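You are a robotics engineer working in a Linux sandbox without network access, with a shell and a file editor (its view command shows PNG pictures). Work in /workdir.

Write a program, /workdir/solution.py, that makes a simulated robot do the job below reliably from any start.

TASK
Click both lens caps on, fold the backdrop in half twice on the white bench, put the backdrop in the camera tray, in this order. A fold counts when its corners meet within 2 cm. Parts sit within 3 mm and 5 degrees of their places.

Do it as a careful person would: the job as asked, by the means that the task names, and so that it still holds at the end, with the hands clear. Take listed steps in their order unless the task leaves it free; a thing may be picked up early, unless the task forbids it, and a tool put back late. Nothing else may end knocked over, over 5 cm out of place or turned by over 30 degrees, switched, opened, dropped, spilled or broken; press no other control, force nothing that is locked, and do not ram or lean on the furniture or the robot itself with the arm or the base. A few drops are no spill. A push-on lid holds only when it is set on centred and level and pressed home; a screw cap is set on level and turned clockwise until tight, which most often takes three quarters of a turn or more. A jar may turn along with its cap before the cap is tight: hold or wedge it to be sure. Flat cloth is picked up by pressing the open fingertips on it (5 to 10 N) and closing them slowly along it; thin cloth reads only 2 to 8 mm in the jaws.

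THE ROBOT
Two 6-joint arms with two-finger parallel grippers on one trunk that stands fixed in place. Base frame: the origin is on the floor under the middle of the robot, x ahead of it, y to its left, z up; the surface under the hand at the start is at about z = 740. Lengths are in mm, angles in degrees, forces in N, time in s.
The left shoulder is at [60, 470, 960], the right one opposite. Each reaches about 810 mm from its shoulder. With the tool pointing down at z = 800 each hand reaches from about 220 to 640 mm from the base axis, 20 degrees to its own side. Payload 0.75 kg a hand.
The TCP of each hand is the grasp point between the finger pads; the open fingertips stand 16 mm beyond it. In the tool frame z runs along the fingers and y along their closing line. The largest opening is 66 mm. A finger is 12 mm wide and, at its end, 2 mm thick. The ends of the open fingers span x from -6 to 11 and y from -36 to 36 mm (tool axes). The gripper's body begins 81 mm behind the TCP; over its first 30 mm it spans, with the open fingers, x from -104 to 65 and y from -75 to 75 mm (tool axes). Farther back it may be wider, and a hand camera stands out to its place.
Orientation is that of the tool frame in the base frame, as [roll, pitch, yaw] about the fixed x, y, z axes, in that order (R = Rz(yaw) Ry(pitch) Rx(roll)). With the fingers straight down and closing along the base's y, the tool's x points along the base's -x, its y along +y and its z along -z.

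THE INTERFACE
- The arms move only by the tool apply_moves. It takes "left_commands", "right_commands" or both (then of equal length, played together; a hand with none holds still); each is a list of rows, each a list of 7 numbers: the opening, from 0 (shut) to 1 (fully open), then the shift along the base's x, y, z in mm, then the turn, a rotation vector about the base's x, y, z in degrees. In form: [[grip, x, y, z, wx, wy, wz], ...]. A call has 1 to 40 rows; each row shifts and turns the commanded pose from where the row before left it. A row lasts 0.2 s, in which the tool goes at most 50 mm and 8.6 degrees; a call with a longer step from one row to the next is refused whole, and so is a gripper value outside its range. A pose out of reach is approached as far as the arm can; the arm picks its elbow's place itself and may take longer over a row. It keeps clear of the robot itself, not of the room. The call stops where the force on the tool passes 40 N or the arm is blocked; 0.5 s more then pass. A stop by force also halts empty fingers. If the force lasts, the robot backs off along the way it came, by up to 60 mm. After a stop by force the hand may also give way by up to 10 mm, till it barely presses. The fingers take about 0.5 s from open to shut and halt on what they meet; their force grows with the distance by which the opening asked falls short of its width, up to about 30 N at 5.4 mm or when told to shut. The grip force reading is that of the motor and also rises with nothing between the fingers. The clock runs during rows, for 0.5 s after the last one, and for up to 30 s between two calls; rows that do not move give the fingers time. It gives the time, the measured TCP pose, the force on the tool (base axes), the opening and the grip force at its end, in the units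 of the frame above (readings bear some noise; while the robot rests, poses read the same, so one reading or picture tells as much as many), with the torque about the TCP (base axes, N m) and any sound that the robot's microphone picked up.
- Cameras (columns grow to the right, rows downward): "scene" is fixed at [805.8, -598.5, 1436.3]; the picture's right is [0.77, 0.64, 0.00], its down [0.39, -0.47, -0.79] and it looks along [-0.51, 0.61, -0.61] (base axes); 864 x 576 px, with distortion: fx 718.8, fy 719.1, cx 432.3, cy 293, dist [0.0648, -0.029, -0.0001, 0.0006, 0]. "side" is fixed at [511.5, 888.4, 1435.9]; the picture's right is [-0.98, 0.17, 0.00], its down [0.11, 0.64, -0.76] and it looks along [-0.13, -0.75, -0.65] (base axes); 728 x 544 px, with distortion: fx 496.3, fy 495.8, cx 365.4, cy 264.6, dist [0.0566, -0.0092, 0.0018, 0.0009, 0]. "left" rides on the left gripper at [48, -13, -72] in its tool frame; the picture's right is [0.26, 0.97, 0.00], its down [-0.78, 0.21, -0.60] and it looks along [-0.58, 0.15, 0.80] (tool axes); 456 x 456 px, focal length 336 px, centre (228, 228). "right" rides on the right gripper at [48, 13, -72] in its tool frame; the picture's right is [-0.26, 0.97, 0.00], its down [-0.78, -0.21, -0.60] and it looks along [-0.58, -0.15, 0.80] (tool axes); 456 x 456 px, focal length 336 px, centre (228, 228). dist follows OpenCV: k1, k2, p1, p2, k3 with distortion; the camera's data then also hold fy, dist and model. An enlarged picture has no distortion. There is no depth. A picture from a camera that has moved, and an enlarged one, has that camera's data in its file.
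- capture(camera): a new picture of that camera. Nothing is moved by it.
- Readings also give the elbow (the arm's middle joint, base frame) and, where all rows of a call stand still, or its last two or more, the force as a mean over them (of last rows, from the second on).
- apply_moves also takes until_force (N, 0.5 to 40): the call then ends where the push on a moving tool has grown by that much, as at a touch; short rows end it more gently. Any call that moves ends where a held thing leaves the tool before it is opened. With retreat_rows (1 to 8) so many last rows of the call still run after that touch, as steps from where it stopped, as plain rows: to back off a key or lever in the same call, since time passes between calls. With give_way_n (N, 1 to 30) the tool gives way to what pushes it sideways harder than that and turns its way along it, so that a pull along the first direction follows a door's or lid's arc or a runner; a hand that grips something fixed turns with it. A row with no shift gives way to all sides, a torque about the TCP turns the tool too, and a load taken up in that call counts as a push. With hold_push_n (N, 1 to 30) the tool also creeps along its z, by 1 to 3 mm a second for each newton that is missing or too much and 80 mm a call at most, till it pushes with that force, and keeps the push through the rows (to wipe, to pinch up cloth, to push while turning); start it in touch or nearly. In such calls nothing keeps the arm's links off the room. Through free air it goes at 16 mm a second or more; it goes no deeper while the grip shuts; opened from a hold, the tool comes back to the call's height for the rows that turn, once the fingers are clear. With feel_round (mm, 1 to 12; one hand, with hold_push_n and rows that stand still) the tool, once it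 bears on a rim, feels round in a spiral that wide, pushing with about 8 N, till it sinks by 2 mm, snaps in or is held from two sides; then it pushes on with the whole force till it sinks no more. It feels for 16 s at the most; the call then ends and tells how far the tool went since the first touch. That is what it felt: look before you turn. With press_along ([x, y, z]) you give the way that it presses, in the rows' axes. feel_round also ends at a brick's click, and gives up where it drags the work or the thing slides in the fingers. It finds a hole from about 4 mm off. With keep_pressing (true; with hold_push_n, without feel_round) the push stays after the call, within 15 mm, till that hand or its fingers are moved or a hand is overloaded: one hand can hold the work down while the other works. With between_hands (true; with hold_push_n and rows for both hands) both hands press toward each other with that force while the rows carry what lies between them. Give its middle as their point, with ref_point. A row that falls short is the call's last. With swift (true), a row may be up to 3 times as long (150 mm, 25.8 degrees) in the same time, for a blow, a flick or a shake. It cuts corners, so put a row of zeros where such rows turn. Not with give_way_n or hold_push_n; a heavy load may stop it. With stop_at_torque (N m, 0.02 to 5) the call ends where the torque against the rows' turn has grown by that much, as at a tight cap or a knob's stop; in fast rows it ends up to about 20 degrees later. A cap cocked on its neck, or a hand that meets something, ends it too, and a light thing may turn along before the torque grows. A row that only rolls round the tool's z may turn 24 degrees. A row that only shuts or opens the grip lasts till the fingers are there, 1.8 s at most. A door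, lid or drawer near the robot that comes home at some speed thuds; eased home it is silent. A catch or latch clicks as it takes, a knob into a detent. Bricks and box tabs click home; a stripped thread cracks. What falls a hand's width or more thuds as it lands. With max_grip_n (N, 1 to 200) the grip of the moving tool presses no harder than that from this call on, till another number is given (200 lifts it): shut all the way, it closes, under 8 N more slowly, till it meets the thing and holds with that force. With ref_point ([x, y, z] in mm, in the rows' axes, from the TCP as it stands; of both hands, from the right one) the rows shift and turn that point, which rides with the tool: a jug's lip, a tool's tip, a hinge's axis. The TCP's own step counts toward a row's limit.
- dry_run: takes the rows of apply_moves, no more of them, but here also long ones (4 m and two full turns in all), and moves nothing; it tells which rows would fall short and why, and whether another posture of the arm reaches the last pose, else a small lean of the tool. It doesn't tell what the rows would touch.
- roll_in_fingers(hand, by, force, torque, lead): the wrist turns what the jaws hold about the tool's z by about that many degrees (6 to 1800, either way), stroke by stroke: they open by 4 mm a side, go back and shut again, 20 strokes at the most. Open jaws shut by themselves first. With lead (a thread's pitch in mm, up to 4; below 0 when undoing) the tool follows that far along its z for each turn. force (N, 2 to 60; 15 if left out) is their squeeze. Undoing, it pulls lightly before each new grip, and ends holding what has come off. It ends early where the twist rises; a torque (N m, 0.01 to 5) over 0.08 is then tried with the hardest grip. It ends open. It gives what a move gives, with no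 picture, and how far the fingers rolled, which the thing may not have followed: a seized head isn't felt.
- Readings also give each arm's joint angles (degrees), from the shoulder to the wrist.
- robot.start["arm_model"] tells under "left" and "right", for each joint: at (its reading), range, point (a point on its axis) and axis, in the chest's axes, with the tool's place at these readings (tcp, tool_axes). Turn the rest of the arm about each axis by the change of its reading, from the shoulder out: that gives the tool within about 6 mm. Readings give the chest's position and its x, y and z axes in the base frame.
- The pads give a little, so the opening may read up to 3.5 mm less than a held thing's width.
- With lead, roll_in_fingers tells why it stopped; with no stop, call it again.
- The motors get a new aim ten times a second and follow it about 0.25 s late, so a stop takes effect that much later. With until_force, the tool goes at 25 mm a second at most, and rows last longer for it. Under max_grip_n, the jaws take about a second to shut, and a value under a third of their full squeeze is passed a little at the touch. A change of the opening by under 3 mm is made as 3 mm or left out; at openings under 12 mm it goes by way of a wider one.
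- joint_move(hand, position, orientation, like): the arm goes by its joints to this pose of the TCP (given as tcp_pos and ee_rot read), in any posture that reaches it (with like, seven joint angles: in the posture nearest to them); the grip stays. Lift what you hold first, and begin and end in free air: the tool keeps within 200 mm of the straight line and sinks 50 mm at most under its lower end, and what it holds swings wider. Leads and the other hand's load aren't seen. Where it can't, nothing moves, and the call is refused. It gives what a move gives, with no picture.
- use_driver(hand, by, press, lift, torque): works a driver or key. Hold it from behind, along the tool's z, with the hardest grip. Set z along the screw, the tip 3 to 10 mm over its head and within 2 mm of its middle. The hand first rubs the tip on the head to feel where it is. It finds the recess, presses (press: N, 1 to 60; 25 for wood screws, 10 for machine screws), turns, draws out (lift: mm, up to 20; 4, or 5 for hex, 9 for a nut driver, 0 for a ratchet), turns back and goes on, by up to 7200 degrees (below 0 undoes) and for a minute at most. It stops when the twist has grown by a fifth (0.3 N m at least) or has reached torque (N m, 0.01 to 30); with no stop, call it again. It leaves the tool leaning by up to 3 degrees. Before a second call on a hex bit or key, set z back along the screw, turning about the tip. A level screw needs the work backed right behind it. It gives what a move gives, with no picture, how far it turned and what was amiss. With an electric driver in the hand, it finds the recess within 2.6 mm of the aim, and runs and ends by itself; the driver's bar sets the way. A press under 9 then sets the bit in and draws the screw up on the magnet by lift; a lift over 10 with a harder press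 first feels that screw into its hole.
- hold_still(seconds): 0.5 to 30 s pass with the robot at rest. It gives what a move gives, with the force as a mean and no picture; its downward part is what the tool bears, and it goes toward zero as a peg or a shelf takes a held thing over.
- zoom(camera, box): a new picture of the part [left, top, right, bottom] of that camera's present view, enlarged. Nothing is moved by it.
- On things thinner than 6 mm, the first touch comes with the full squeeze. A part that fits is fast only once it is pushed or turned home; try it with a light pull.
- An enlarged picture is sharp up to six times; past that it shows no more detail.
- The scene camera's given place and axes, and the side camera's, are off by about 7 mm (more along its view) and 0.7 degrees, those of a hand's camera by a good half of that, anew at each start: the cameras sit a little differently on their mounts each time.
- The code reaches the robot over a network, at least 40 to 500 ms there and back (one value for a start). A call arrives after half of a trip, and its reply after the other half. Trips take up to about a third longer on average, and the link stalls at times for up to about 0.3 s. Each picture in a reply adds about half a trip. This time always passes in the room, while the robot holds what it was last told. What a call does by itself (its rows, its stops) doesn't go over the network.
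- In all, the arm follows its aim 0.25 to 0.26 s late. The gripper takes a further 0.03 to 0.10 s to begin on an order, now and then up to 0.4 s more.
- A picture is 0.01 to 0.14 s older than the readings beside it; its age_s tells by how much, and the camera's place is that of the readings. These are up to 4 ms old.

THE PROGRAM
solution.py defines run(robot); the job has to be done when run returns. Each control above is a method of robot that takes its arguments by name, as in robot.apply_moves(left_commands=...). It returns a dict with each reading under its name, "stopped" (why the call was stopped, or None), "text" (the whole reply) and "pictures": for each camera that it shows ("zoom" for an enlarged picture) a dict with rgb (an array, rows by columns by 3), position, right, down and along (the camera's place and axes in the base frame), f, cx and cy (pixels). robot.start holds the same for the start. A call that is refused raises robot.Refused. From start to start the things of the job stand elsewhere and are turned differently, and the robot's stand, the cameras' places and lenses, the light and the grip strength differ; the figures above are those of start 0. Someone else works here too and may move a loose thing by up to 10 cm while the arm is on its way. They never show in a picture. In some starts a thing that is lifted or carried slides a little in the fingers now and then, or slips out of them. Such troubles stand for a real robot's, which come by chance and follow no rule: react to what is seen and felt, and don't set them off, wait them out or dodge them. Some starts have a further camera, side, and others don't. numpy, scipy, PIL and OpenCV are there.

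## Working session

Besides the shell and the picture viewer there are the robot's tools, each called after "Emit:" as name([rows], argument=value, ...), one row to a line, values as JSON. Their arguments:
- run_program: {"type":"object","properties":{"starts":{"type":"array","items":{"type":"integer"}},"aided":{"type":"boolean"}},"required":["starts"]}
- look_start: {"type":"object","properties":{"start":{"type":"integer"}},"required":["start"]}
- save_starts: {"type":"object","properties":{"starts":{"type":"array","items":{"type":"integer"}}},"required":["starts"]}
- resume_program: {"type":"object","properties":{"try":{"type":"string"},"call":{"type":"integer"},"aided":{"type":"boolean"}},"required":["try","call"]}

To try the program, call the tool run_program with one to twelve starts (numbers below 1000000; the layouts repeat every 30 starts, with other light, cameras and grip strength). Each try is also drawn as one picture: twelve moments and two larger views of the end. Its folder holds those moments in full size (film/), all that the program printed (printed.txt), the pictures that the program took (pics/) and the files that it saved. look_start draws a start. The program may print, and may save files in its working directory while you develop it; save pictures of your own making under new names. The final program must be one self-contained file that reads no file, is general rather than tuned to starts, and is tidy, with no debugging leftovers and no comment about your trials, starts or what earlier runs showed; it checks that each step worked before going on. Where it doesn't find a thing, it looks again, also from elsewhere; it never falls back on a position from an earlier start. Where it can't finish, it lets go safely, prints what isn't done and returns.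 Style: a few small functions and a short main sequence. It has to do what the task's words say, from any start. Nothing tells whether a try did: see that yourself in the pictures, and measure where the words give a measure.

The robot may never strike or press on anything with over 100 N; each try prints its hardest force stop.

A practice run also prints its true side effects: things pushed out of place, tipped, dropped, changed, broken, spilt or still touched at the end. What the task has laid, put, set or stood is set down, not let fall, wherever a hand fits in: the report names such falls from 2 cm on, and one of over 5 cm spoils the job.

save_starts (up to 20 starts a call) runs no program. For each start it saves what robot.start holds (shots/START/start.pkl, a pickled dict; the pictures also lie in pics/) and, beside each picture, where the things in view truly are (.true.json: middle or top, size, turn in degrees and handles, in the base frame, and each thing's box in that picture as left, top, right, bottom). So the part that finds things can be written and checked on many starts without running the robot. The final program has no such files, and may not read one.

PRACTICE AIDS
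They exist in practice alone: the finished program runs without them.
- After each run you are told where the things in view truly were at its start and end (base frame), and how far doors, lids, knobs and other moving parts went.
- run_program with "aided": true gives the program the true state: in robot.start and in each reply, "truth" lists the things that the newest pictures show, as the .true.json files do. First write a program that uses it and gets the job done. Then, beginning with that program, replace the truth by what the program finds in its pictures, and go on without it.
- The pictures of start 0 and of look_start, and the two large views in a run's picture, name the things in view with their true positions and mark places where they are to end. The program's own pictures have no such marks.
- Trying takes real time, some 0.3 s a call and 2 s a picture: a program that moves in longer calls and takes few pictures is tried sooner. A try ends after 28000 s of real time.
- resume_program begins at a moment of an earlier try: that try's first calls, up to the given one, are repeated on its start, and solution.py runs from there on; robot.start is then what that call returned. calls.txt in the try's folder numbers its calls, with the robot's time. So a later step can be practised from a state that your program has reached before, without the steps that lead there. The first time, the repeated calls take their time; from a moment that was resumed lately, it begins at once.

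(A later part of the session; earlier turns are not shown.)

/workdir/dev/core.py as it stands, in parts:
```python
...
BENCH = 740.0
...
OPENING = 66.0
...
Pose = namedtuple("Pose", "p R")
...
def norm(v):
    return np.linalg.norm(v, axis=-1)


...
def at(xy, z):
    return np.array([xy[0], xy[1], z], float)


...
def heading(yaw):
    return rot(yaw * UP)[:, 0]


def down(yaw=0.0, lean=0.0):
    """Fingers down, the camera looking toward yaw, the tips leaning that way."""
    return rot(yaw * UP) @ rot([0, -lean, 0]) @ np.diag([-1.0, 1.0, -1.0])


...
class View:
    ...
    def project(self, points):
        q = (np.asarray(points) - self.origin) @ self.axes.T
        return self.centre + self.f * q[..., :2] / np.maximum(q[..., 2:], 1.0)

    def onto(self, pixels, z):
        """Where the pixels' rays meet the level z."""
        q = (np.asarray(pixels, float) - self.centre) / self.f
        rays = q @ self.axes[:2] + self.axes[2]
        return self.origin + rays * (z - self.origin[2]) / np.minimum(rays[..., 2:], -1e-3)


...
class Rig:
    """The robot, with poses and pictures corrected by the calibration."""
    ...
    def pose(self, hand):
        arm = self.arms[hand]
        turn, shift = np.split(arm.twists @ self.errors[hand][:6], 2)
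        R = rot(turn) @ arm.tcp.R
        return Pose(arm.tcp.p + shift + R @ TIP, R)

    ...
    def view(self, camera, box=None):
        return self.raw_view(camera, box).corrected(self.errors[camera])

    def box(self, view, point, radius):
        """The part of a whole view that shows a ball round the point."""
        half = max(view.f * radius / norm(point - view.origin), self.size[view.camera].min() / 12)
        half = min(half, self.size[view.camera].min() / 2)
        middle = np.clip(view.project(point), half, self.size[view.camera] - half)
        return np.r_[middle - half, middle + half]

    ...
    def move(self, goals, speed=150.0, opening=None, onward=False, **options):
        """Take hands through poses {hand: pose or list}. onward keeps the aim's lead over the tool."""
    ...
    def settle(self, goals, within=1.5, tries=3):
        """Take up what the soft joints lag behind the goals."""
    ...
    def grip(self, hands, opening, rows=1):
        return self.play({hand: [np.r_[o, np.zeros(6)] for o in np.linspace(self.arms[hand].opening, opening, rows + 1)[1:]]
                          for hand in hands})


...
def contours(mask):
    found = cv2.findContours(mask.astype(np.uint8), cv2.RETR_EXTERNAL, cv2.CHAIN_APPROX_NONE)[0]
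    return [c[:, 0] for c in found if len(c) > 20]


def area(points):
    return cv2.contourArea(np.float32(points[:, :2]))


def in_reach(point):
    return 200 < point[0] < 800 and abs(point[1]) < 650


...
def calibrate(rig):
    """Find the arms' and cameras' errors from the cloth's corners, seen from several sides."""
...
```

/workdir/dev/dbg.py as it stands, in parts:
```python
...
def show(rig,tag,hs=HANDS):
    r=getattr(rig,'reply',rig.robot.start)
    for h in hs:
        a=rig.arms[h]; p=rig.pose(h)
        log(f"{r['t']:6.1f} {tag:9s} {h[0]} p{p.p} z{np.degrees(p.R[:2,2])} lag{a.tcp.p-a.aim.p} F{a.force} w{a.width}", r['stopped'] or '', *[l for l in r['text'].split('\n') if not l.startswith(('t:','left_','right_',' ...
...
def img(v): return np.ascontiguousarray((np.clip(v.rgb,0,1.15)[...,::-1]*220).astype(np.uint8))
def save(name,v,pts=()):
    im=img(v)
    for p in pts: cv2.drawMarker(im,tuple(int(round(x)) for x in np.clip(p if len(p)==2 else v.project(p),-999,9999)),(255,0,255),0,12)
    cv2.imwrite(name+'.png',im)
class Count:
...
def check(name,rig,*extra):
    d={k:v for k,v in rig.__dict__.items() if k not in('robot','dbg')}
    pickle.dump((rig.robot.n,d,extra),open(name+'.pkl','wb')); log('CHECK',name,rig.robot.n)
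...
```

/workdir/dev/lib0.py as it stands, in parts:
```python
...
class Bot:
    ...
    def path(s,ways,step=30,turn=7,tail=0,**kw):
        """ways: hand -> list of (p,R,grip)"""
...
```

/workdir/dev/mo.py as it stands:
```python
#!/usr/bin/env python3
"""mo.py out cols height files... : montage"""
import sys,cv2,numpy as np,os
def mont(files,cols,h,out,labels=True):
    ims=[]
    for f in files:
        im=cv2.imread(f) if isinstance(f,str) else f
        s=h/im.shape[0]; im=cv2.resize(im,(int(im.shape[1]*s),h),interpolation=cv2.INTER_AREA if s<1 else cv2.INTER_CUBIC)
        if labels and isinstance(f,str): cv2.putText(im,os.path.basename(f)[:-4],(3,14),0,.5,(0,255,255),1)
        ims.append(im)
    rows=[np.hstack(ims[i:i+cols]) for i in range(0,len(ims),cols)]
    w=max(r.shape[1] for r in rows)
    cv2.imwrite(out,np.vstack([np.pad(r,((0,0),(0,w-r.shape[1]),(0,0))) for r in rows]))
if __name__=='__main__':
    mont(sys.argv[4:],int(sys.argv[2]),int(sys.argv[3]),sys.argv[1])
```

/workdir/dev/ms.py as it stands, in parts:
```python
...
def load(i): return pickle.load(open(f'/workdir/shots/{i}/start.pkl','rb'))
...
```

```bash
cd /workdir && cat > solution.py <<'EOF'
import sys; sys.path.insert(0,'/workdir/dev')
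from dbg import *
def run(robot):
    rig=Rig(Count(robot)); cs=calibrate(rig); check('cal',rig,cs)
    V={}
    V['scene']=rig.view('scene'); V['scene_z']=rig.view('scene',rig.box(V['scene'],np.array([496,-291,810.]),90))
    rig.move({'left':Pose(np.array([330,250,950.]),down()),'right':Pose(np.array([330,-250,980.]),down(0,-10))})
    rig.grip(['right'],OPENING)
    V['over']=rig.view('right')
    for i,(p,yaw) in enumerate([((420,-291,900),0),((460,-340,880),60),((460,-240,880),-60),((462,-291,860),0),((530,-291,860),0)]):
        g={'right':Pose(np.array(p,float),down(yaw))}
        rig.move(g); rig.settle(g,3,1); show(rig,'look',['right'])
        v=V[f'l{i}']=rig.view('right'); V[f'p{i}']=rig.pose('right')
        V[f'z{i}']=rig.view('right',rig.box(v,np.array([(496,496,496,462,530)[i],-291,815.]),(70,70,70,35,35)[i]))
    for k,v in V.items():
        if k[0]!='p': save(k,v)
    pickle.dump(V,open('V.pkl','wb'))
EOF
```

```text
(no output)
```

Emit:
run_program(starts=[0,1,8,15,18,28])

```text
start 0: the program ran to its end; ended at 45 s after 43 calls; force stops 0; side effects: none; picture: runs/010_start0/film.png
truly, at the start (base frame, mm): lens cap middle [328.0, -154.0, 747.0], turned -96.0 degrees; lens cap middle [311.0, -340.0, 747.0], turned -103.0 degrees; backdrop middle [495.0, 29.0, 751.0], its own corners [[350.0, 154.0, 741.0], [403.0, -125.0, 741.0], [639.0, -96.0, 741.0], [592.0, 188.0, 741.0]], 53% lying open; white bench top [595.0, 470.0, 740.0], turned -90.0 degrees; backdrop tray top [465.0, 405.0, 744.0], turned -90.0 degrees; camera tray middle [465.0, 405.0, 757.0], turned -90.0 degrees
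truly, at the end (base frame, mm): lens cap middle [328.0, -154.0, 747.0], turned -96.0 degrees; lens cap middle [311.0, -340.0, 747.0], turned -103.0 degrees; backdrop middle [495.0, 29.0, 751.0], its own corners [[350.0, 154.0, 741.0], [403.0, -125.0, 741.0], [639.0, -96.0, 741.0], [592.0, 188.0, 741.0]], 53% lying open; white bench top [595.0, 470.0, 740.0], turned -90.0 degrees; backdrop tray top [465.0, 405.0, 744.0], turned -90.0 degrees; camera tray middle [465.0, 405.0, 757.0], turned -90.0 degrees; filter bowl middle [575.0, -630.0, 790.0], turned -90.0 degrees; stack tube middle [525.0, 610.0, 790.0], turned -90.0 degrees; test slug middle [395.0, 640.0, 752.0], turned -90.0 degrees; baffle nut middle [555.0, -720.0, 748.0], turned -90.0 degrees

start 1: the program ran to its end; ended at 35 s after 43 calls; force stops 0; side effects: none; picture: runs/010_start1/film.png
truly, at the start (base frame, mm): lens cap middle [291.0, -140.0, 747.0], turned -85.0 degrees; lens cap middle [406.0, -206.0, 747.0], turned -119.0 degrees; backdrop middle [495.0, 29.0, 751.0], its own corners [[350.0, 154.0, 741.0], [403.0, -125.0, 741.0], [639.0, -96.0, 741.0], [592.0, 188.0, 741.0]], 53% lying open; white bench top [595.0, 470.0, 740.0], turned -90.0 degrees; backdrop tray top [465.0, 405.0, 744.0], turned -90.0 degrees
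truly, at the end (base frame, mm): lens cap middle [291.0, -140.0, 747.0], turned -85.0 degrees; lens cap middle [406.0, -206.0, 747.0], turned -119.0 degrees; backdrop middle [495.0, 29.0, 751.0], its own corners [[350.0, 154.0, 741.0], [403.0, -125.0, 741.0], [639.0, -96.0, 741.0], [592.0, 188.0, 741.0]], 53% lying open; white bench top [595.0, 470.0, 740.0], turned -90.0 degrees; backdrop tray top [465.0, 405.0, 744.0], turned -90.0 degrees; camera tray middle [465.0, 405.0, 757.0], turned -90.0 degrees; filter bowl middle [575.0, -630.0, 790.0], turned -90.0 degrees; baffle nut middle [555.0, -720.0, 748.0], turned -90.0 degrees; stack tube middle [525.0, 610.0, 790.0], turned -90.0 degrees; test slug middle [395.0, 640.0, 752.0], turned -90.0 degrees

start 8: the program ran to its end; ended at 38 s after 43 calls; force stops 0; side effects: none; picture: runs/010_start8/film.png
truly, at the start (base frame, mm): lens cap middle [495.0, -158.0, 747.0], turned -106.0 degrees; lens cap middle [343.0, -307.0, 747.0], turned -81.0 degrees; backdrop middle [495.0, 29.0, 751.0], its own corners [[350.0, 154.0, 741.0], [403.0, -125.0, 741.0], [639.0, -96.0, 741.0], [592.0, 188.0, 741.0]], 53% lying open; white bench top [595.0, 470.0, 740.0], turned -90.0 degrees; backdrop tray top [465.0, 405.0, 744.0], turned -90.0 degrees
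truly, at the end (base frame, mm): lens cap middle [495.0, -158.0, 747.0], turned -106.0 degrees; lens cap middle [343.0, -307.0, 747.0], turned -81.0 degrees; backdrop middle [495.0, 29.0, 751.0], its own corners [[350.0, 154.0, 741.0], [403.0, -125.0, 741.0], [639.0, -96.0, 741.0], [592.0, 188.0, 741.0]], 53% lying open; white bench top [595.0, 470.0, 740.0], turned -90.0 degrees; backdrop tray top [465.0, 405.0, 744.0], turned -90.0 degrees; camera tray middle [465.0, 405.0, 757.0], turned -90.0 degrees; filter bowl middle [575.0, -630.0, 790.0], turned -90.0 degrees; stack tube middle [525.0, 610.0, 790.0], turned -90.0 degrees; test slug middle [395.0, 640.0, 752.0], turned -90.0 degrees

start 15: the program ran to its end; ended at 46 s after 43 calls; force stops 0; side effects: none; picture: runs/010_start15/film.png
truly, at the start (base frame, mm): lens cap middle [468.0, -151.0, 747.0], turned -68.0 degrees; lens cap middle [386.0, -282.0, 747.0], turned -95.0 degrees; backdrop middle [495.0, 29.0, 751.0], its own corners [[350.0, 154.0, 741.0], [403.0, -125.0, 741.0], [639.0, -96.0, 741.0], [592.0, 188.0, 741.0]], 53% lying open; white bench top [595.0, 470.0, 740.0], turned -90.0 degrees; backdrop tray top [465.0, 405.0, 744.0], turned -90.0 degrees; camera tray middle [465.0, 405.0, 757.0], turned -90.0 degrees
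truly, at the end (base frame, mm): lens cap middle [468.0, -151.0, 747.0], turned -68.0 degrees; lens cap middle [386.0, -282.0, 747.0], turned -95.0 degrees; backdrop middle [495.0, 29.0, 751.0], its own corners [[350.0, 154.0, 741.0], [403.0, -125.0, 741.0], [639.0, -96.0, 741.0], [592.0, 188.0, 741.0]], 53% lying open; white bench top [595.0, 470.0, 740.0], turned -90.0 degrees; backdrop tray top [465.0, 405.0, 744.0], turned -90.0 degrees; camera tray middle [465.0, 405.0, 757.0], turned -90.0 degrees; filter bowl middle [575.0, -630.0, 790.0], turned -90.0 degrees; baffle nut middle [555.0, -720.0, 748.0], turned -90.0 degrees; stack tube middle [525.0, 610.0, 790.0], turned -90.0 degrees

start 18: the program ran to its end; ended at 39 s after 43 calls; force stops 0; side effects: none; picture: runs/010_start18/film.png
truly, at the start (base frame, mm): lens cap middle [309.0, -250.0, 747.0], turned -61.0 degrees; lens cap middle [469.0, -375.0, 747.0], turned -87.0 degrees; backdrop middle [495.0, 29.0, 751.0], its own corners [[350.0, 154.0, 741.0], [403.0, -125.0, 741.0], [639.0, -96.0, 741.0], [592.0, 188.0, 741.0]], 53% lying open; white bench top [595.0, 470.0, 740.0], turned -90.0 degrees; backdrop tray top [465.0, 405.0, 744.0], turned -90.0 degrees; camera tray middle [465.0, 405.0, 757.0], turned -90.0 degrees
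truly, at the end (base frame, mm): lens cap middle [309.0, -250.0, 747.0], turned -61.0 degrees; lens cap middle [469.0, -375.0, 747.0], turned -87.0 degrees; backdrop middle [495.0, 29.0, 751.0], its own corners [[350.0, 154.0, 741.0], [403.0, -125.0, 741.0], [639.0, -96.0, 741.0], [592.0, 188.0, 741.0]], 53% lying open; white bench top [595.0, 470.0, 740.0], turned -90.0 degrees; backdrop tray top [465.0, 405.0, 744.0], turned -90.0 degrees; camera tray middle [465.0, 405.0, 757.0], turned -90.0 degrees; filter bowl middle [575.0, -630.0, 790.0], turned -90.0 degrees; stack tube middle [525.0, 610.0, 790.0], turned -90.0 degrees; baffle nut middle [555.0, -720.0, 748.0], turned -90.0 degrees; test slug middle [395.0, 640.0, 752.0], turned -90.0 degrees

start 28: the program ran to its end; ended at 56 s after 43 calls; force stops 0; side effects: none; picture: runs/010_start28/film.png
truly, at the start (base frame, mm): lens cap middle [503.0, -205.0, 747.0], turned -91.0 degrees; lens cap middle [356.0, -198.0, 747.0], turned -123.0 degrees; backdrop middle [495.0, 29.0, 751.0], its own corners [[350.0, 154.0, 741.0], [403.0, -125.0, 741.0], [639.0, -96.0, 741.0], [592.0, 188.0, 741.0]], 53% lying open; white bench top [595.0, 470.0, 740.0], turned -90.0 degrees; backdrop tray top [465.0, 405.0, 744.0], turned -90.0 degrees; camera tray middle [465.0, 405.0, 757.0], turned -90.0 degrees
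truly, at the end (base frame, mm): lens cap middle [503.0, -205.0, 747.0], turned -91.0 degrees; lens cap middle [356.0, -198.0, 747.0], turned -123.0 degrees; backdrop middle [495.0, 29.0, 751.0], its own corners [[350.0, 154.0, 741.0], [403.0, -125.0, 741.0], [639.0, -96.0, 741.0], [592.0, 188.0, 741.0]], 53% lying open; white bench top [595.0, 470.0, 740.0], turned -90.0 degrees; backdrop tray top [465.0, 405.0, 744.0], turned -90.0 degrees; camera tray middle [465.0, 405.0, 757.0], turned -90.0 degrees; filter bowl middle [575.0, -630.0, 790.0], turned -90.0 degrees; stack tube middle [525.0, 610.0, 790.0], turned -90.0 degrees; baffle nut middle [555.0, -720.0, 748.0], turned -90.0 degrees; test slug middle [395.0, 640.0, 752.0], turned -90.0 degrees
```

```bash
cd /workdir && cat runs/010_start0/log.txt; python3 dev/mo.py dev/o.png 5 330 $(for s in 0 15 28; do for n in over l0 z1 z3 scene_z; do echo runs/010_start$s/$n.png; done; done)
```

```text
CHECK cal 18
  27.2 look      r p[ 419.3 -294.2  897.3] z[ 0.1 -0. ] lag[-4.1 -2.9  4.5] F[-7.6 -4.3  0.4] w66.1 
  31.2 look      r p[ 459.5 -342.1  880.1] z[-0.3 -0.1] lag[-4.2 -3.3  2.8] F[-4.6 -1.9  0.4] w66.1 
  36.7 look      r p[ 458.5 -240.7  880.2] z[-0.2 -0.6] lag[-2.6 -5.9  3. ] F[-8.  -6.7  0. ] w66.1 
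  40.8 look      r p[ 459.7 -294.4  856. ] z[-0.5 -0.1] lag[ -6.1  -5.9 -14. ] F[ 1.8  0.2 -3.8] w66.1 
  43.7 look      r p[ 532.  -292.3  860.5] z[-0.  0.] lag[-4.4 -4.3  1.8] F[-11.5  -4.   -0.7] w66.1 
```

View /workdir/dev/o.png

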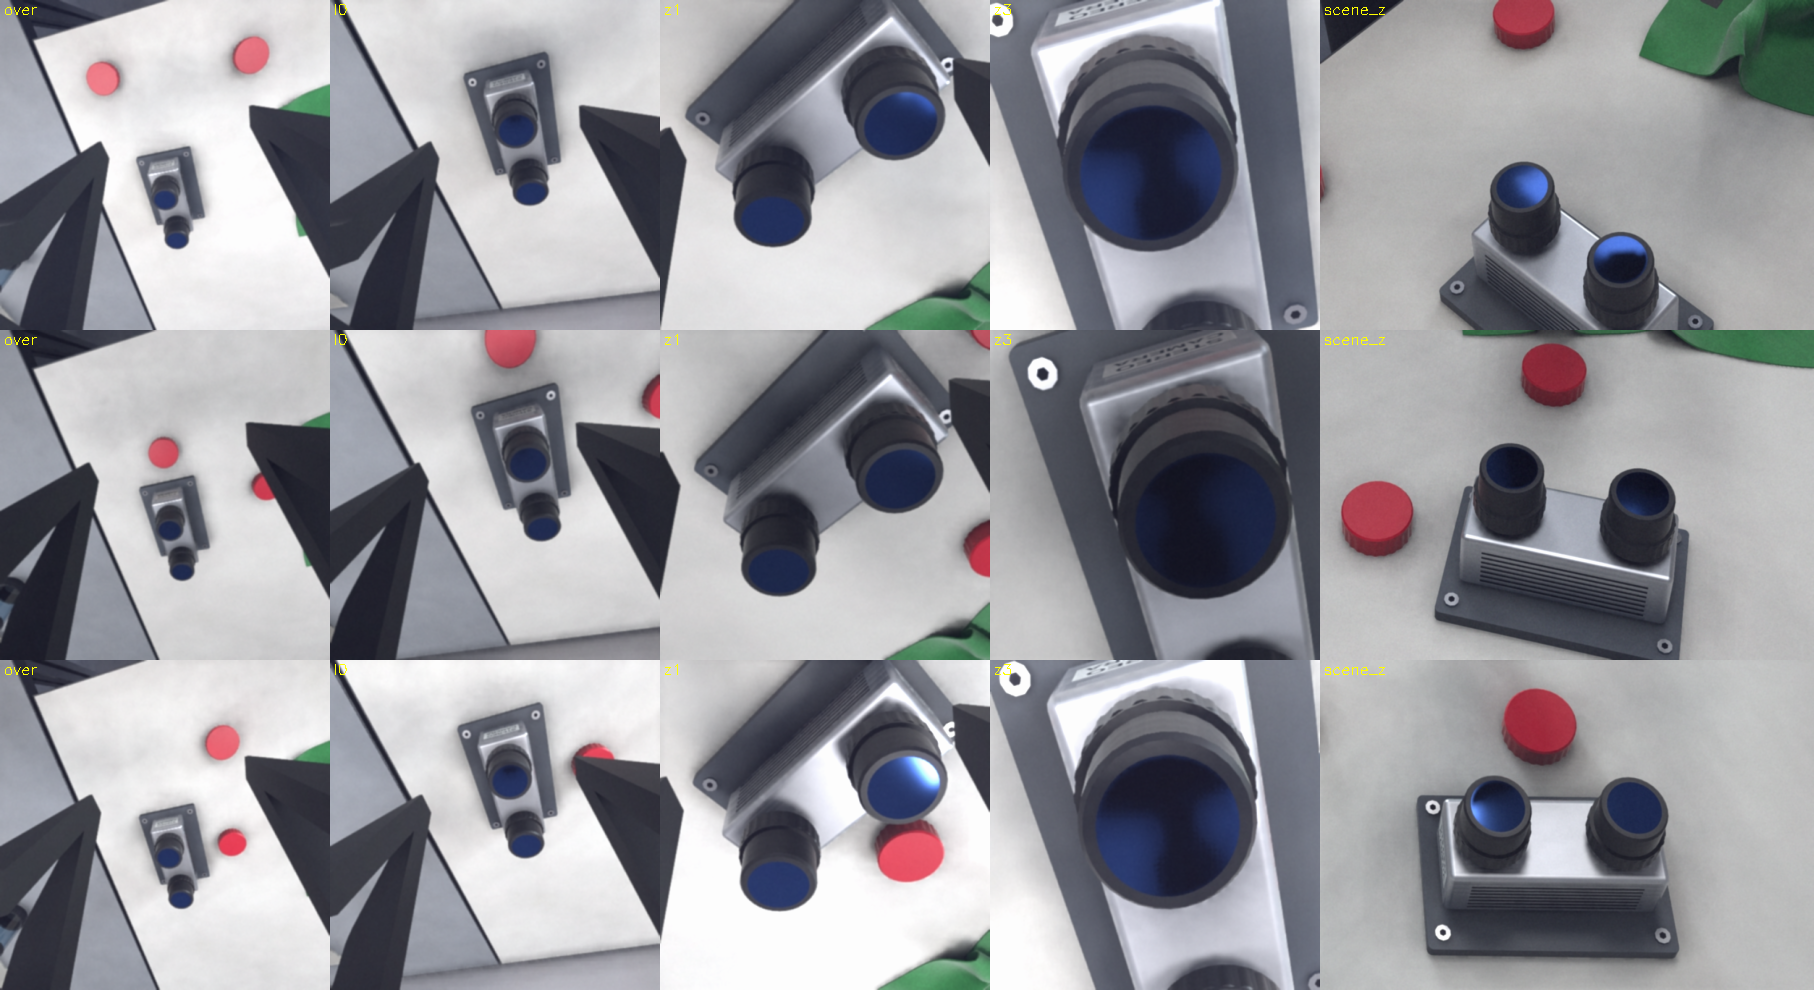

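```bash
cd /workdir && cat > dev/lens.py <<'EOF'
import sys; sys.path.insert(0,'/workdir/dev')
from dbg import *
from mo import mont
def blue(view):
    r,g,b=np.moveaxis(view.rgb,2,0)
    return (b-r)/(b+0.08)>0.24
def red(view):
    r,g,b=np.moveaxis(view.rgb,2,0)
    return (r-np.maximum(g,b))/(r+0.05)>0.22
def circle(pts):
    A=np.c_[2*pts[:,:2],np.ones(len(pts))]; w=np.ones(len(pts))
    for _ in range(8):
        x=np.linalg.lstsq(A*w[:,None],(pts[:,:2]**2).sum(1)*w,rcond=None)[0]
        r=np.sqrt(x[2]+x[:2]@x[:2]); e=norm(pts[:,:2]-x[:2])-r; w=1/(1+(e/0.4)**2)
    return x[:2],r,np.mean(abs(e)<0.6)
if __name__=='__main__':
  ims=[]
  for s in (0,1,8,15,18,28):
    V=pickle.load(open(f'/workdir/runs/010_start{s}/V.pkl','rb'))
    rims={0:[],1:[]}
    for k in ('z0','z1','z2','z3','z4','scene_z'):
        v=V[k]; im=img(v); out=[]
        for c in contours(blue(v)):
            pts=v.onto(c,822.)
            if not 200<area(pts)<1500: continue
            m,r,q=circle(pts); out.append((m,round(r,1),round(q,2))); 
            if k!='scene_z': rims[int(m[0]>496)].append((v,c))
            cv2.polylines(im,[c],True,(0,255,255),1)
        print(s,k,*[f'{a} {b} {c} |' for a,b,c in out]); ims.append(im)
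    for i in (0,1):
        f=lambda x:np.concatenate([(norm(v.onto(c,x[2])[:,:2]-x[:2])-x[3])/np.sqrt(len(c))*10 for v,c in rims[i]])
        print('   fit',least_squares(f,[462+68*i,-291,822,15],loss='soft_l1',f_scale=.1).x)
  mont(ims,6,260,'/workdir/dev/o.png')
EOF
python3 dev/lens.py
```

```text
0 z0 [ 531.9 -293.4] 14.1 1.0 | [ 461.8 -292.6] 13.9 1.0 |
0 z1 [ 530.1 -289.9] 14.2 1.0 | [ 460.1 -289.7] 13.8 1.0 |
0 z2 [ 529.4 -296.5] 14.0 1.0 | [ 459.1 -295.2] 14.0 1.0 |
0 z3 [ 461.3 -292.4] 13.9 1.0 |
0 z4 [ 529.2 -293.2] 14.0 1.0 |
0 scene_z [ 530.9 -289.9] 13.6 1.0 | [ 463.2 -289.6] 13.6 1.0 |
   fit [ 459.2 -292.3  826.4   13.5]
   fit [ 527.  -292.9  826.9   13.6]
1 z0 [ 532.5 -287.9] 14.2 1.0 | [ 461.6 -287.6] 14.0 1.0 |
1 z1 [ 531.3 -283.5] 14.3 1.0 | [ 460.5 -283.9] 13.9 1.0 |
1 z2 [ 529.4 -291.3] 14.3 1.0 | [ 458.2 -290.3] 14.1 1.0 |
1 z3 [ 460.9 -287.5] 14.1 1.0 |
1 z4 [ 529.1 -287.1] 14.1 1.0 |
1 scene_z [ 533.7 -291.5] 13.5 1.0 | [ 316.  -360.1] 19.2 0.02 | [ 599.5 -559.9] 16.0 0.04 |
   fit [ 458.8 -287.1  827.2   13.5]
   fit [ 526.8 -287.1  827.8   13.7]
8 z0 [ 534.8 -289.9] 14.3 1.0 | [ 464.3 -289.7] 14.1 1.0 |
8 z1 [ 533.8 -286. ] 14.5 1.0 | [ 463.4 -286.4] 13.9 1.0 |
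8 z2 [ 514.9 -293. ] 65.9 0.02 | [ 532.2 -293.3] 14.3 1.0 | [ 461.3 -292.5] 14.2 1.0 |
8 z3 [ 463.6 -289.7] 14.1 1.0 |
8 z4 [ 532.2 -289.8] 14.2 1.0 |
8 scene_z [ 535.2 -293.7] 13.6 1.0 | [ 407.2 -289.4] 49.0 0.03 |
   fit [ 461.5 -289.3  826.8   13.6]
   fit [ 485.2 -295.7  889.6   29.7]
15 z0 [ 539.  -282.4] 14.0 1.0 | [ 468.5 -282.7] 13.8 1.0 |
15 z1 [ 537.3 -278.9] 14.0 1.0 | [ 467.2 -279.6] 13.8 1.0 |
15 z2 [ 536.3 -285.6] 14.0 1.0 | [ 465.5 -285.5] 14.0 1.0 |
15 z3 [ 467.7 -282.6] 13.9 1.0 |
15 z4 [ 535.9 -281.8] 14.0 1.0 |
15 scene_z [ 532.1 -280.7] 13.3 1.0 | [ 464.3 -280.8] 13.3 1.0 |
   fit [ 465.7 -282.6  826.8   13.4]
   fit [ 533.5 -282.2  827.3   13.5]
18 z0 [ 531.  -288.6] 13.8 1.0 | [ 462.  -288.7] 13.7 1.0 |
18 z1 [ 531.2 -286.4] 13.9 1.0 | [ 462.  -286.6] 13.7 1.0 |
18 z2 [ 529.1 -290.2] 13.8 1.0 | [ 459.7 -290.2] 13.8 1.0 |
18 z3 [ 461.6 -288.7] 13.8 1.0 |
18 z4 [ 529.3 -288.7] 13.8 1.0 |
18 scene_z [ 527.4 -284.8] 13.7 1.0 | [ 459.9 -285. ] 14.0 1.0 |
   fit [ 460.4 -288.4  825.    13.5]
   fit [ 528.2 -288.3  825.    13.5]
28 z0 [ 531.  -288.7] 13.9 1.0 | [ 461.4 -288.9] 13.8 1.0 |
28 z1 [ 530.3 -286.2] 14.0 1.0 | [ 460.2 -286.6] 13.8 1.0 |
28 z2 [ 529.6 -290.9] 13.9 1.0 | [ 459.7 -290.9] 13.9 1.0 |
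28 z3 [ 460.9 -288.7] 13.9 1.0 |
28 z4 [ 529.4 -288.4] 13.9 1.0 |
28 scene_z [ 528. -286.] 13.4 1.0 | [ 459.8 -286.2] 13.5 1.0 |
   fit [ 459.5 -288.6  825.6   13.5]
   fit [ 527.8 -288.4  825.6   13.6]
```

View /workdir/dev/o.png

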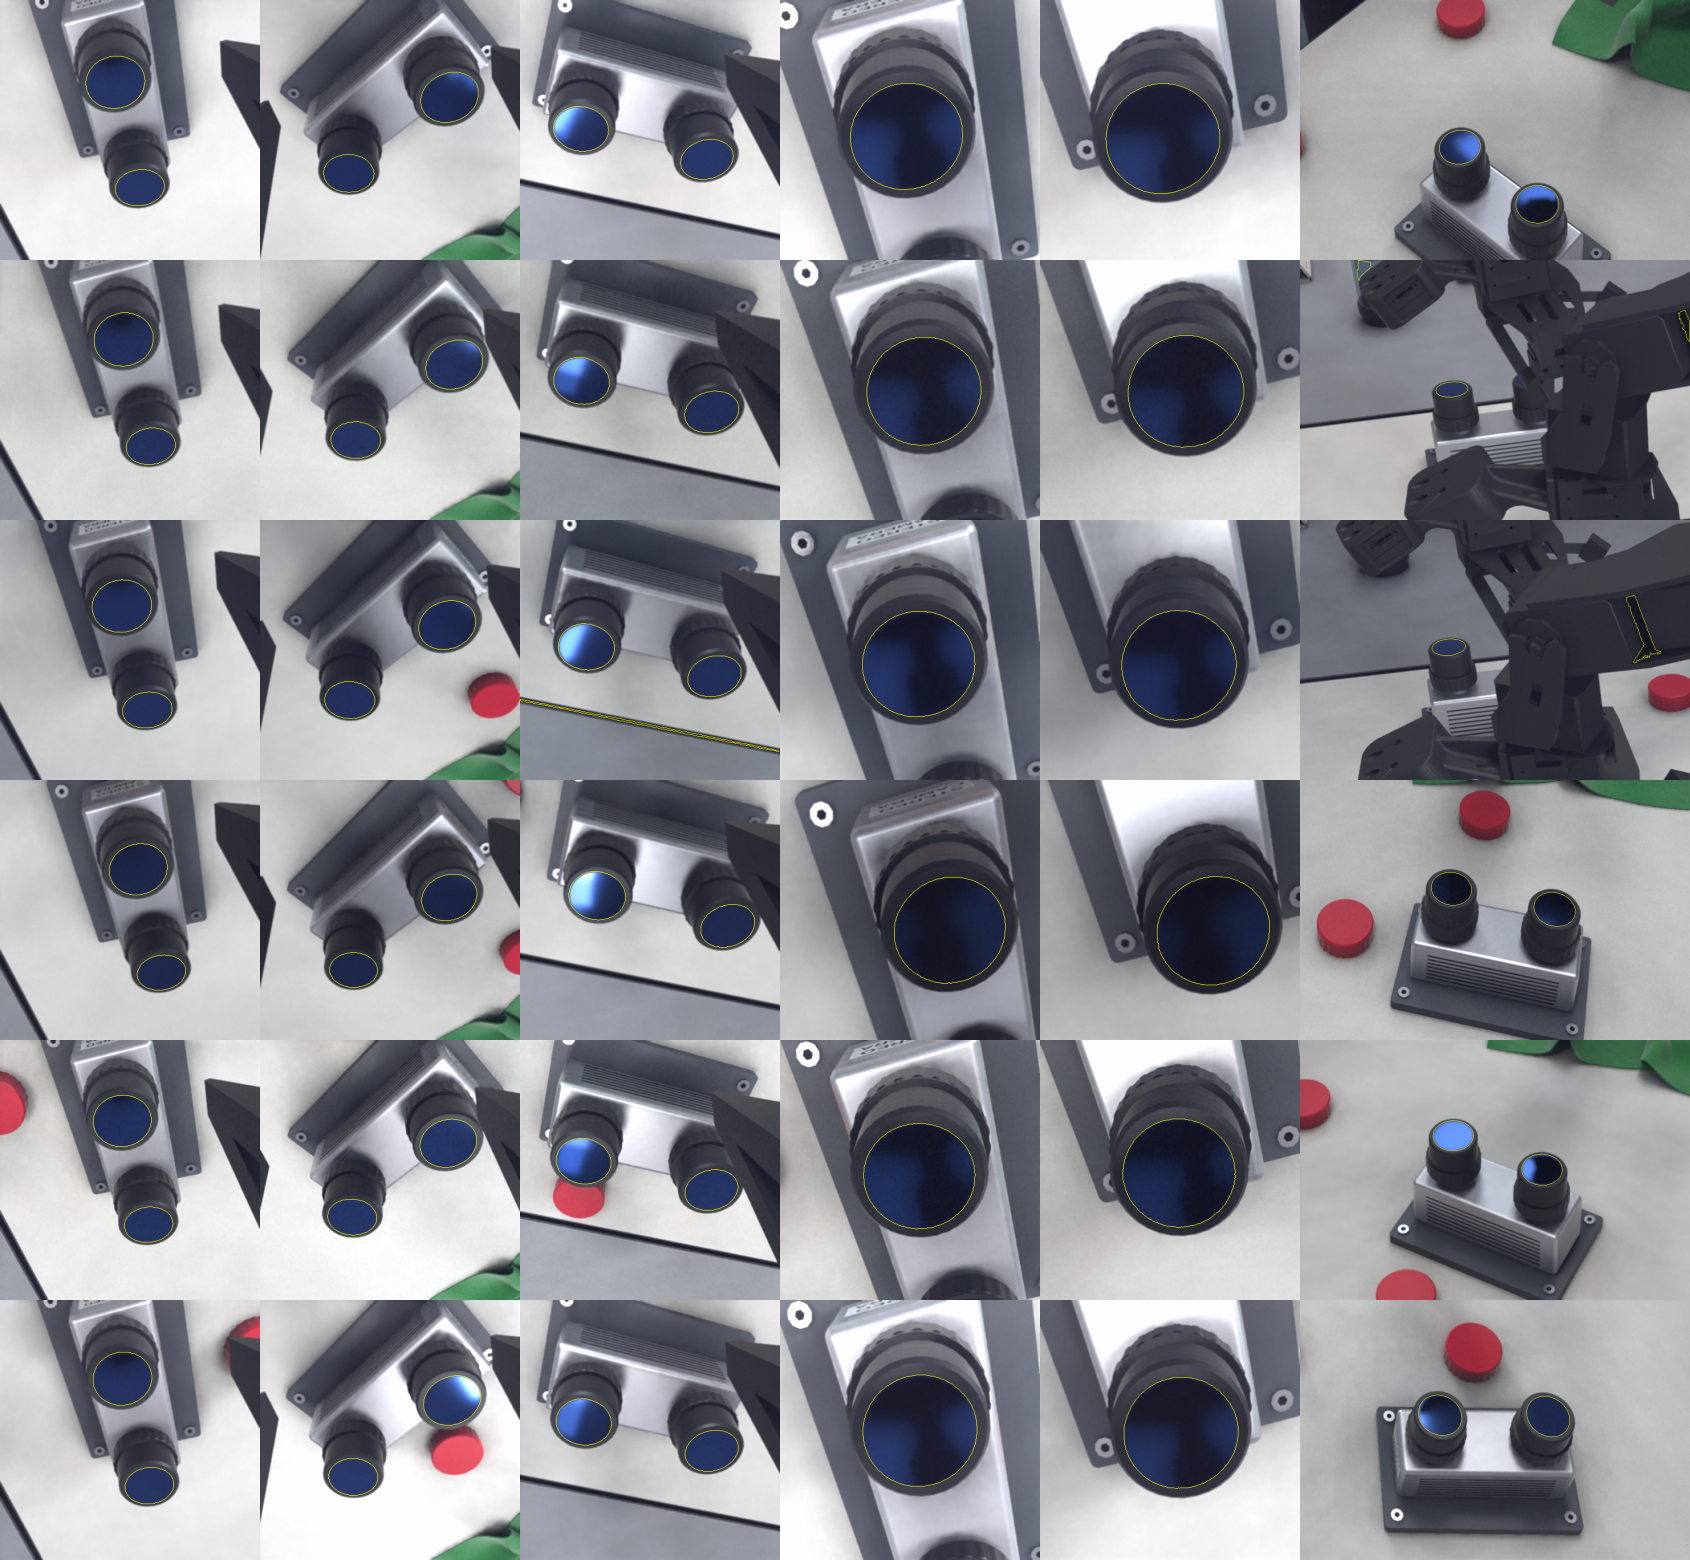

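```bash
cd /workdir
cat > dev/caps.py <<'EOF'
from core import *
from dbg import log, show, save

CAP_RADIUS, CAP_HEIGHT = 20.5, 15.0
GLASS_RADIUS, GLASS = 13.5, BENCH + 86.0


def red(view):
    r, g, b = np.moveaxis(view.rgb, 2, 0)
    return (r - np.maximum(g, b)) / (r + 0.05) > 0.24


def blue(view):
    r, g, b = np.moveaxis(view.rgb, 2, 0)
    return (b - r) / (b + 0.08) > 0.24


def fit_round(view, pixels, radius, height, top, play):
    """The middle of the top of an upright round thing with this outline, its top within play of top."""
    pixels = pixels[::len(pixels) // 100 + 1]

    def misfit(x):
        a, b = (view.onto(pixels, z)[:, :2] - x[:2] for z in (x[2], x[2] - height))
        share = np.clip(np.sum(a * (a - b), axis=1) / norm(a - b) ** 2, 0, 1)
        return np.r_[norm(a + share[:, None] * (b - a)) - radius, (x[2] - top) / play]

    if len(pixels) < 15:
        return None
    fit = least_squares(misfit, view.onto(pixels, top).mean(axis=0), loss="cauchy", max_nfev=30)
    good = view.onto(pixels, fit.x[2])[abs(fit.fun[:-1]) < 0.6 + norm(fit.x - view.origin) / view.f]
    fits = len(good) > 0.7 * len(pixels) and area(good) > radius ** 2 and abs(fit.fun[-1]) < 3
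    return fit.x if fits and in_reach(fit.x) else None


def find_caps(view, top=BENCH + CAP_HEIGHT, play=1.0):
    clear = ~ndimage.binary_dilation((view.rgb[..., 0] < 0.4) & ~red(view), iterations=3, border_value=1)
    found = [fit_round(view, c[clear[c[:, 1], c[:, 0]]], CAP_RADIUS, CAP_HEIGHT, top, play) for c in contours(red(view))]
    return [p for p in found if p is not None]


def find_lenses(view, play=1.0):
    found = [fit_round(view, c, GLASS_RADIUS, 0.1, GLASS, play) for c in contours(blue(view))]
    return [p for p in found if p is not None]


def nearest(points, guess, within):
    return min((p for p in points if norm((p - guess)[:2]) < within), key=lambda p: norm(p - guess), default=None)


def cap_yaw(cap, low, tall):
    """The hand's yaw that keeps fingers and camera farthest from the low and the tall things round a cap."""
    def room(yaw):
        ahead, aside = heading(yaw)[:2], heading(yaw + 90)[:2]
        tips = cap[:2] + np.outer([-36, -25, 25, 36], aside)
        bulk = cap[:2] + np.r_[np.outer([-65, -35, 35, 65], aside), np.outer([-45, -80], ahead)]
        gaps = [norm(p[:2] - tips).min() - 6 for p in low] + [norm(p[:2] - bulk).min() - 45 for p in tall]
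        return min(gaps + [25]) - 0.05 * abs(yaw)
    return max(range(-90, 91, 10), key=room)
EOF
cat > dev/t.py <<'EOF'
import sys; sys.path.insert(0,'/workdir/dev')
from dbg import *
from caps import *
import json
for s in (0,1,8,15,18,28):
    V=pickle.load(open(f'/workdir/runs/010_start{s}/V.pkl','rb'))
    print(s,[t['centre'] for t in json.load(open(f'/workdir/shots/{s}/pics/000_side.true.json'))['things'] if t['name']=='lens cap'])
    for k in ('scene','over','l0','z1','z2','z3','z4'):
        t=time.time(); print('  ',k,find_caps(V[k]),find_caps(V[k],play=10),'L',find_lenses(V[k],1 if k[0]!='z' else 10),round(time.time()-t,2))
EOF
python3 dev/t.py | sed 's/array//g; s/  */ /g'
```

```text
0 [[328.0, -154.0, 747.0], [311.0, -340.0, 747.0]]
 scene [] [] L [([ 533. , -291.9, 826.8]), ([ 466. , -291.4, 826.2])] 0.37
 over [] [([ 310.3, -346.8, 738. ]), ([ 330.4, -151. , 738.2])] L [([ 525.3, -293.2, 828.5]), ([ 457.8, -292.4, 828.6])] 0.1
 l0 [] [] L [([ 458.6, -292.3, 827.6])] 0.05
 z1 [] [] L [([ 525. , -294.4, 829.4]), ([ 459.3, -291.9, 825.7])] 0.04
 z2 [] [] L [([ 526.2, -292.5, 827.6]), ([ 458.6, -291.9, 826.8])] 0.15
 z3 [] [] L [([ 459.6, -292.2, 826.1])] 0.01
 z4 [] [] L [([ 527.6, -292.8, 826.4])] 0.01
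1 [[291.0, -140.0, 747.0], [406.0, -206.0, 747.0]]
 scene [([393.8, 640.3, 754.7])] [([386.7, 629.9, 728. ])] L [([ 535.4, -281.7, 825.8])] 0.22
 over [] [([ 411.4, -202.2, 739.4]), ([ 290.6, -132. , 736.1])] L [([ 527.4, -288.6, 826.5])] 0.11
 l0 [] [([ 408.4, -197.5, 739.1])] L [] 0.04
 z1 [] [] L [([ 525.1, -288.9, 830.5]), ([ 459.3, -287. , 826.9])] 0.03
 z2 [] [] L [([ 525.1, -286. , 829.7]), ([ 457.7, -286.4, 827.8])] 0.03
 z3 [] [] L [([ 458.7, -287.1, 827.5])] 0.01
 z4 [] [] L [([ 527. , -286.6, 827.8])] 0.01
8 [[495.0, -158.0, 747.0], [343.0, -307.0, 747.0]]
 scene [([396.7, 637.2, 754.4])] [([391.2, 628.7, 731.1])] L [([ 535.2, -284.2, 825.9])] 0.23
 over [] [([ 513.8, -153. , 731.5]), ([ 347.1, -311.5, 741. ])] L [] 0.1
 l0 [] [] L [] 0.07
 z1 [] [([ 501.5, -146.5, 744.7])] L [([ 526.9, -291.8, 831.4]), ([ 462.3, -289. , 826.3])] 0.1
 z2 [] [] L [([ 527.7, -287.9, 829.8]), ([ 460.6, -287.4, 829.4])] 0.08
 z3 [] [] L [([ 461.3, -289.2, 827.4])] 0.01
 z4 [] [] L [([ 529.7, -289.2, 828.5])] 0.05
15 [[468.0, -151.0, 747.0], [386.0, -282.0, 747.0]]
 scene [] [] L [] 0.28
 over [] [([ 396.2, -278.6, 738.3])] L [([ 534.3, -283.4, 825.4]), ([ 466.1, -283.6, 825.4])] 0.1
 l0 [([ 391. , -275.2, 754.4])] [([ 391.4, -275.2, 752. ])] L [([ 534.1, -282.3, 826.7]), ([ 466.3, -282.7, 825.9])] 0.06
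 z1 [] [] L [([ 533.4, -282.3, 827.3]), ([ 466.4, -281.4, 824.8])] 0.08
 z2 [] [] L [([ 533.1, -282.3, 827.5]), ([ 464.8, -282.2, 827.3])] 0.02
 z3 [] [] L [([ 466. , -282.6, 825.9])] 0.01
 z4 [] [] L [([ 534.1, -281.8, 826.6])] 0.01
18 [[309.0, -250.0, 747.0], [469.0, -375.0, 747.0]]
 scene [] [] L [([ 528.6, -289.4, 826.2])] 0.25
 over [] [([ 475.8, -380.2, 740.8]), ([ 308.7, -249.9, 750.4])] L [([ 526.6, -288.4, 826.2]), ([ 459.4, -288.6, 826.1])] 0.13
 l0 [] [([ 472.7, -377.8, 744.7])] L [([ 526.8, -288.2, 826.2]), ([ 459.8, -288.4, 825.8])] 0.05
 z1 [] [] L [([ 528.1, -288.9, 826.2]), ([ 461.4, -287.8, 824. ])] 0.05
 z2 [] [([ 468.1, -379. , 747.5])] L [([ 527.2, -287.7, 825.7]), ([ 459.6, -288.2, 825. ])] 0.19
 z3 [] [] L [([ 460.5, -288.4, 824.8])] 0.01
 z4 [] [] L [([ 528.4, -288.4, 824.6])] 0.01
28 [[503.0, -205.0, 747.0], [356.0, -198.0, 747.0]]
 scene [] [] L [([ 527.1, -287.9, 825.5]), ([ 458.3, -288.2, 825.9])] 0.16
 over [] [([ 512.3, -201.4, 737.9]), ([ 356. , -195. , 744.8])] L [([ 526.1, -288.2, 825.9]), ([ 458.5, -288.5, 826.3])] 0.07
 l0 [] [] L [([ 527. , -288.4, 826.1]), ([ 459.3, -288.7, 825.9])] 0.05
 z1 [] [([ 505.4, -195.6, 745.1])] L [([ 527.2, -289. , 826.6]), ([ 459.4, -288.6, 825.4])] 0.03
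 z2 [] [] L [([ 527.1, -288. , 826.5]), ([ 459.3, -288.2, 826.1])] 0.02
 z3 [] [] L [([ 459.6, -288.5, 825.7])] 0.01
 z4 [] [] L [([ 528.1, -288.2, 825.8])] 0.01
```

```bash
cd /workdir && cat > dev/t.py <<'EOF'
import sys; sys.path.insert(0,'/workdir/dev')
from dbg import *
from caps import *
from mo import mont
ims=[]
for s in (0,1,8,15,18,28):
    V=pickle.load(open(f'/workdir/runs/010_start{s}/V.pkl','rb'))
    for k in ('over','l0','z1','z2','scene_z'):
        view=V[k]
        clear = ~ndimage.binary_dilation((view.rgb[..., 0] < 0.4) & ~red(view), iterations=3, border_value=1)
        for c in contours(red(view)):
            if clear[c[:,1],c[:,0]].mean()<0.95: continue
            def misfit(x):
                a, b = (view.onto(c, z)[:, :2] - x[:2] for z in (755, 755 - x[3]))
                share = np.clip(np.sum(a * (a - b), axis=1) / norm(a - b) ** 2, 0, 1)
                return norm(a + share[:, None] * (b - a)) - x[2]
            f=least_squares(misfit,np.r_[view.onto(c,750).mean(0)[:2],20,14]); print(s,k,f.x,round(f.fun.std(),2), 'mm/px %.2f'%(norm(at(f.x,750)-view.origin)/view.f), view.rgb.shape)
    for k in ('over','l0'):
        v=V[k]; im=img(v); im[blue(v)]=(0,255,255); x,y=v.project([496,-290,826]).astype(int); h=im.shape[0]//5; ims.append(im[y-h:y+h,x-h:x+h])
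mont(ims,6,260,'/workdir/dev/o.png')
EOF
python3 dev/t.py
```

```text
0 over [ 309.3 -340.9   19.7   11.2] 0.31 mm/px 1.02 (456, 456, 3)
0 over [ 328.2 -156.1   20.     5.8] 0.25 mm/px 1.01 (456, 456, 3)
1 over [ 405.2 -203.8   20.     8.2] 0.28 mm/px 1.01 (456, 456, 3)
8 over [ 344.8 -307.9   19.9    9.8] 0.27 mm/px 0.99 (456, 456, 3)
15 over [ 390.7 -276.    19.9    6.7] 0.26 mm/px 1.00 (456, 456, 3)
18 over [ 468.1 -373.7   19.7   13.1] 0.53 mm/px 1.17 (456, 456, 3)
18 over [ 308.6 -249.7   20.2   16.9] 0.25 mm/px 0.97 (456, 456, 3)
18 l0 [ 468.2 -373.3   19.9   12.7] 0.41 mm/px 0.83 (456, 456, 3)
28 over [ 500.8 -203.5   20.    11.2] 0.49 mm/px 1.13 (456, 456, 3)
28 over [ 353.8 -196.9   20.2    4.4] 0.24 mm/px 0.98 (456, 456, 3)
```

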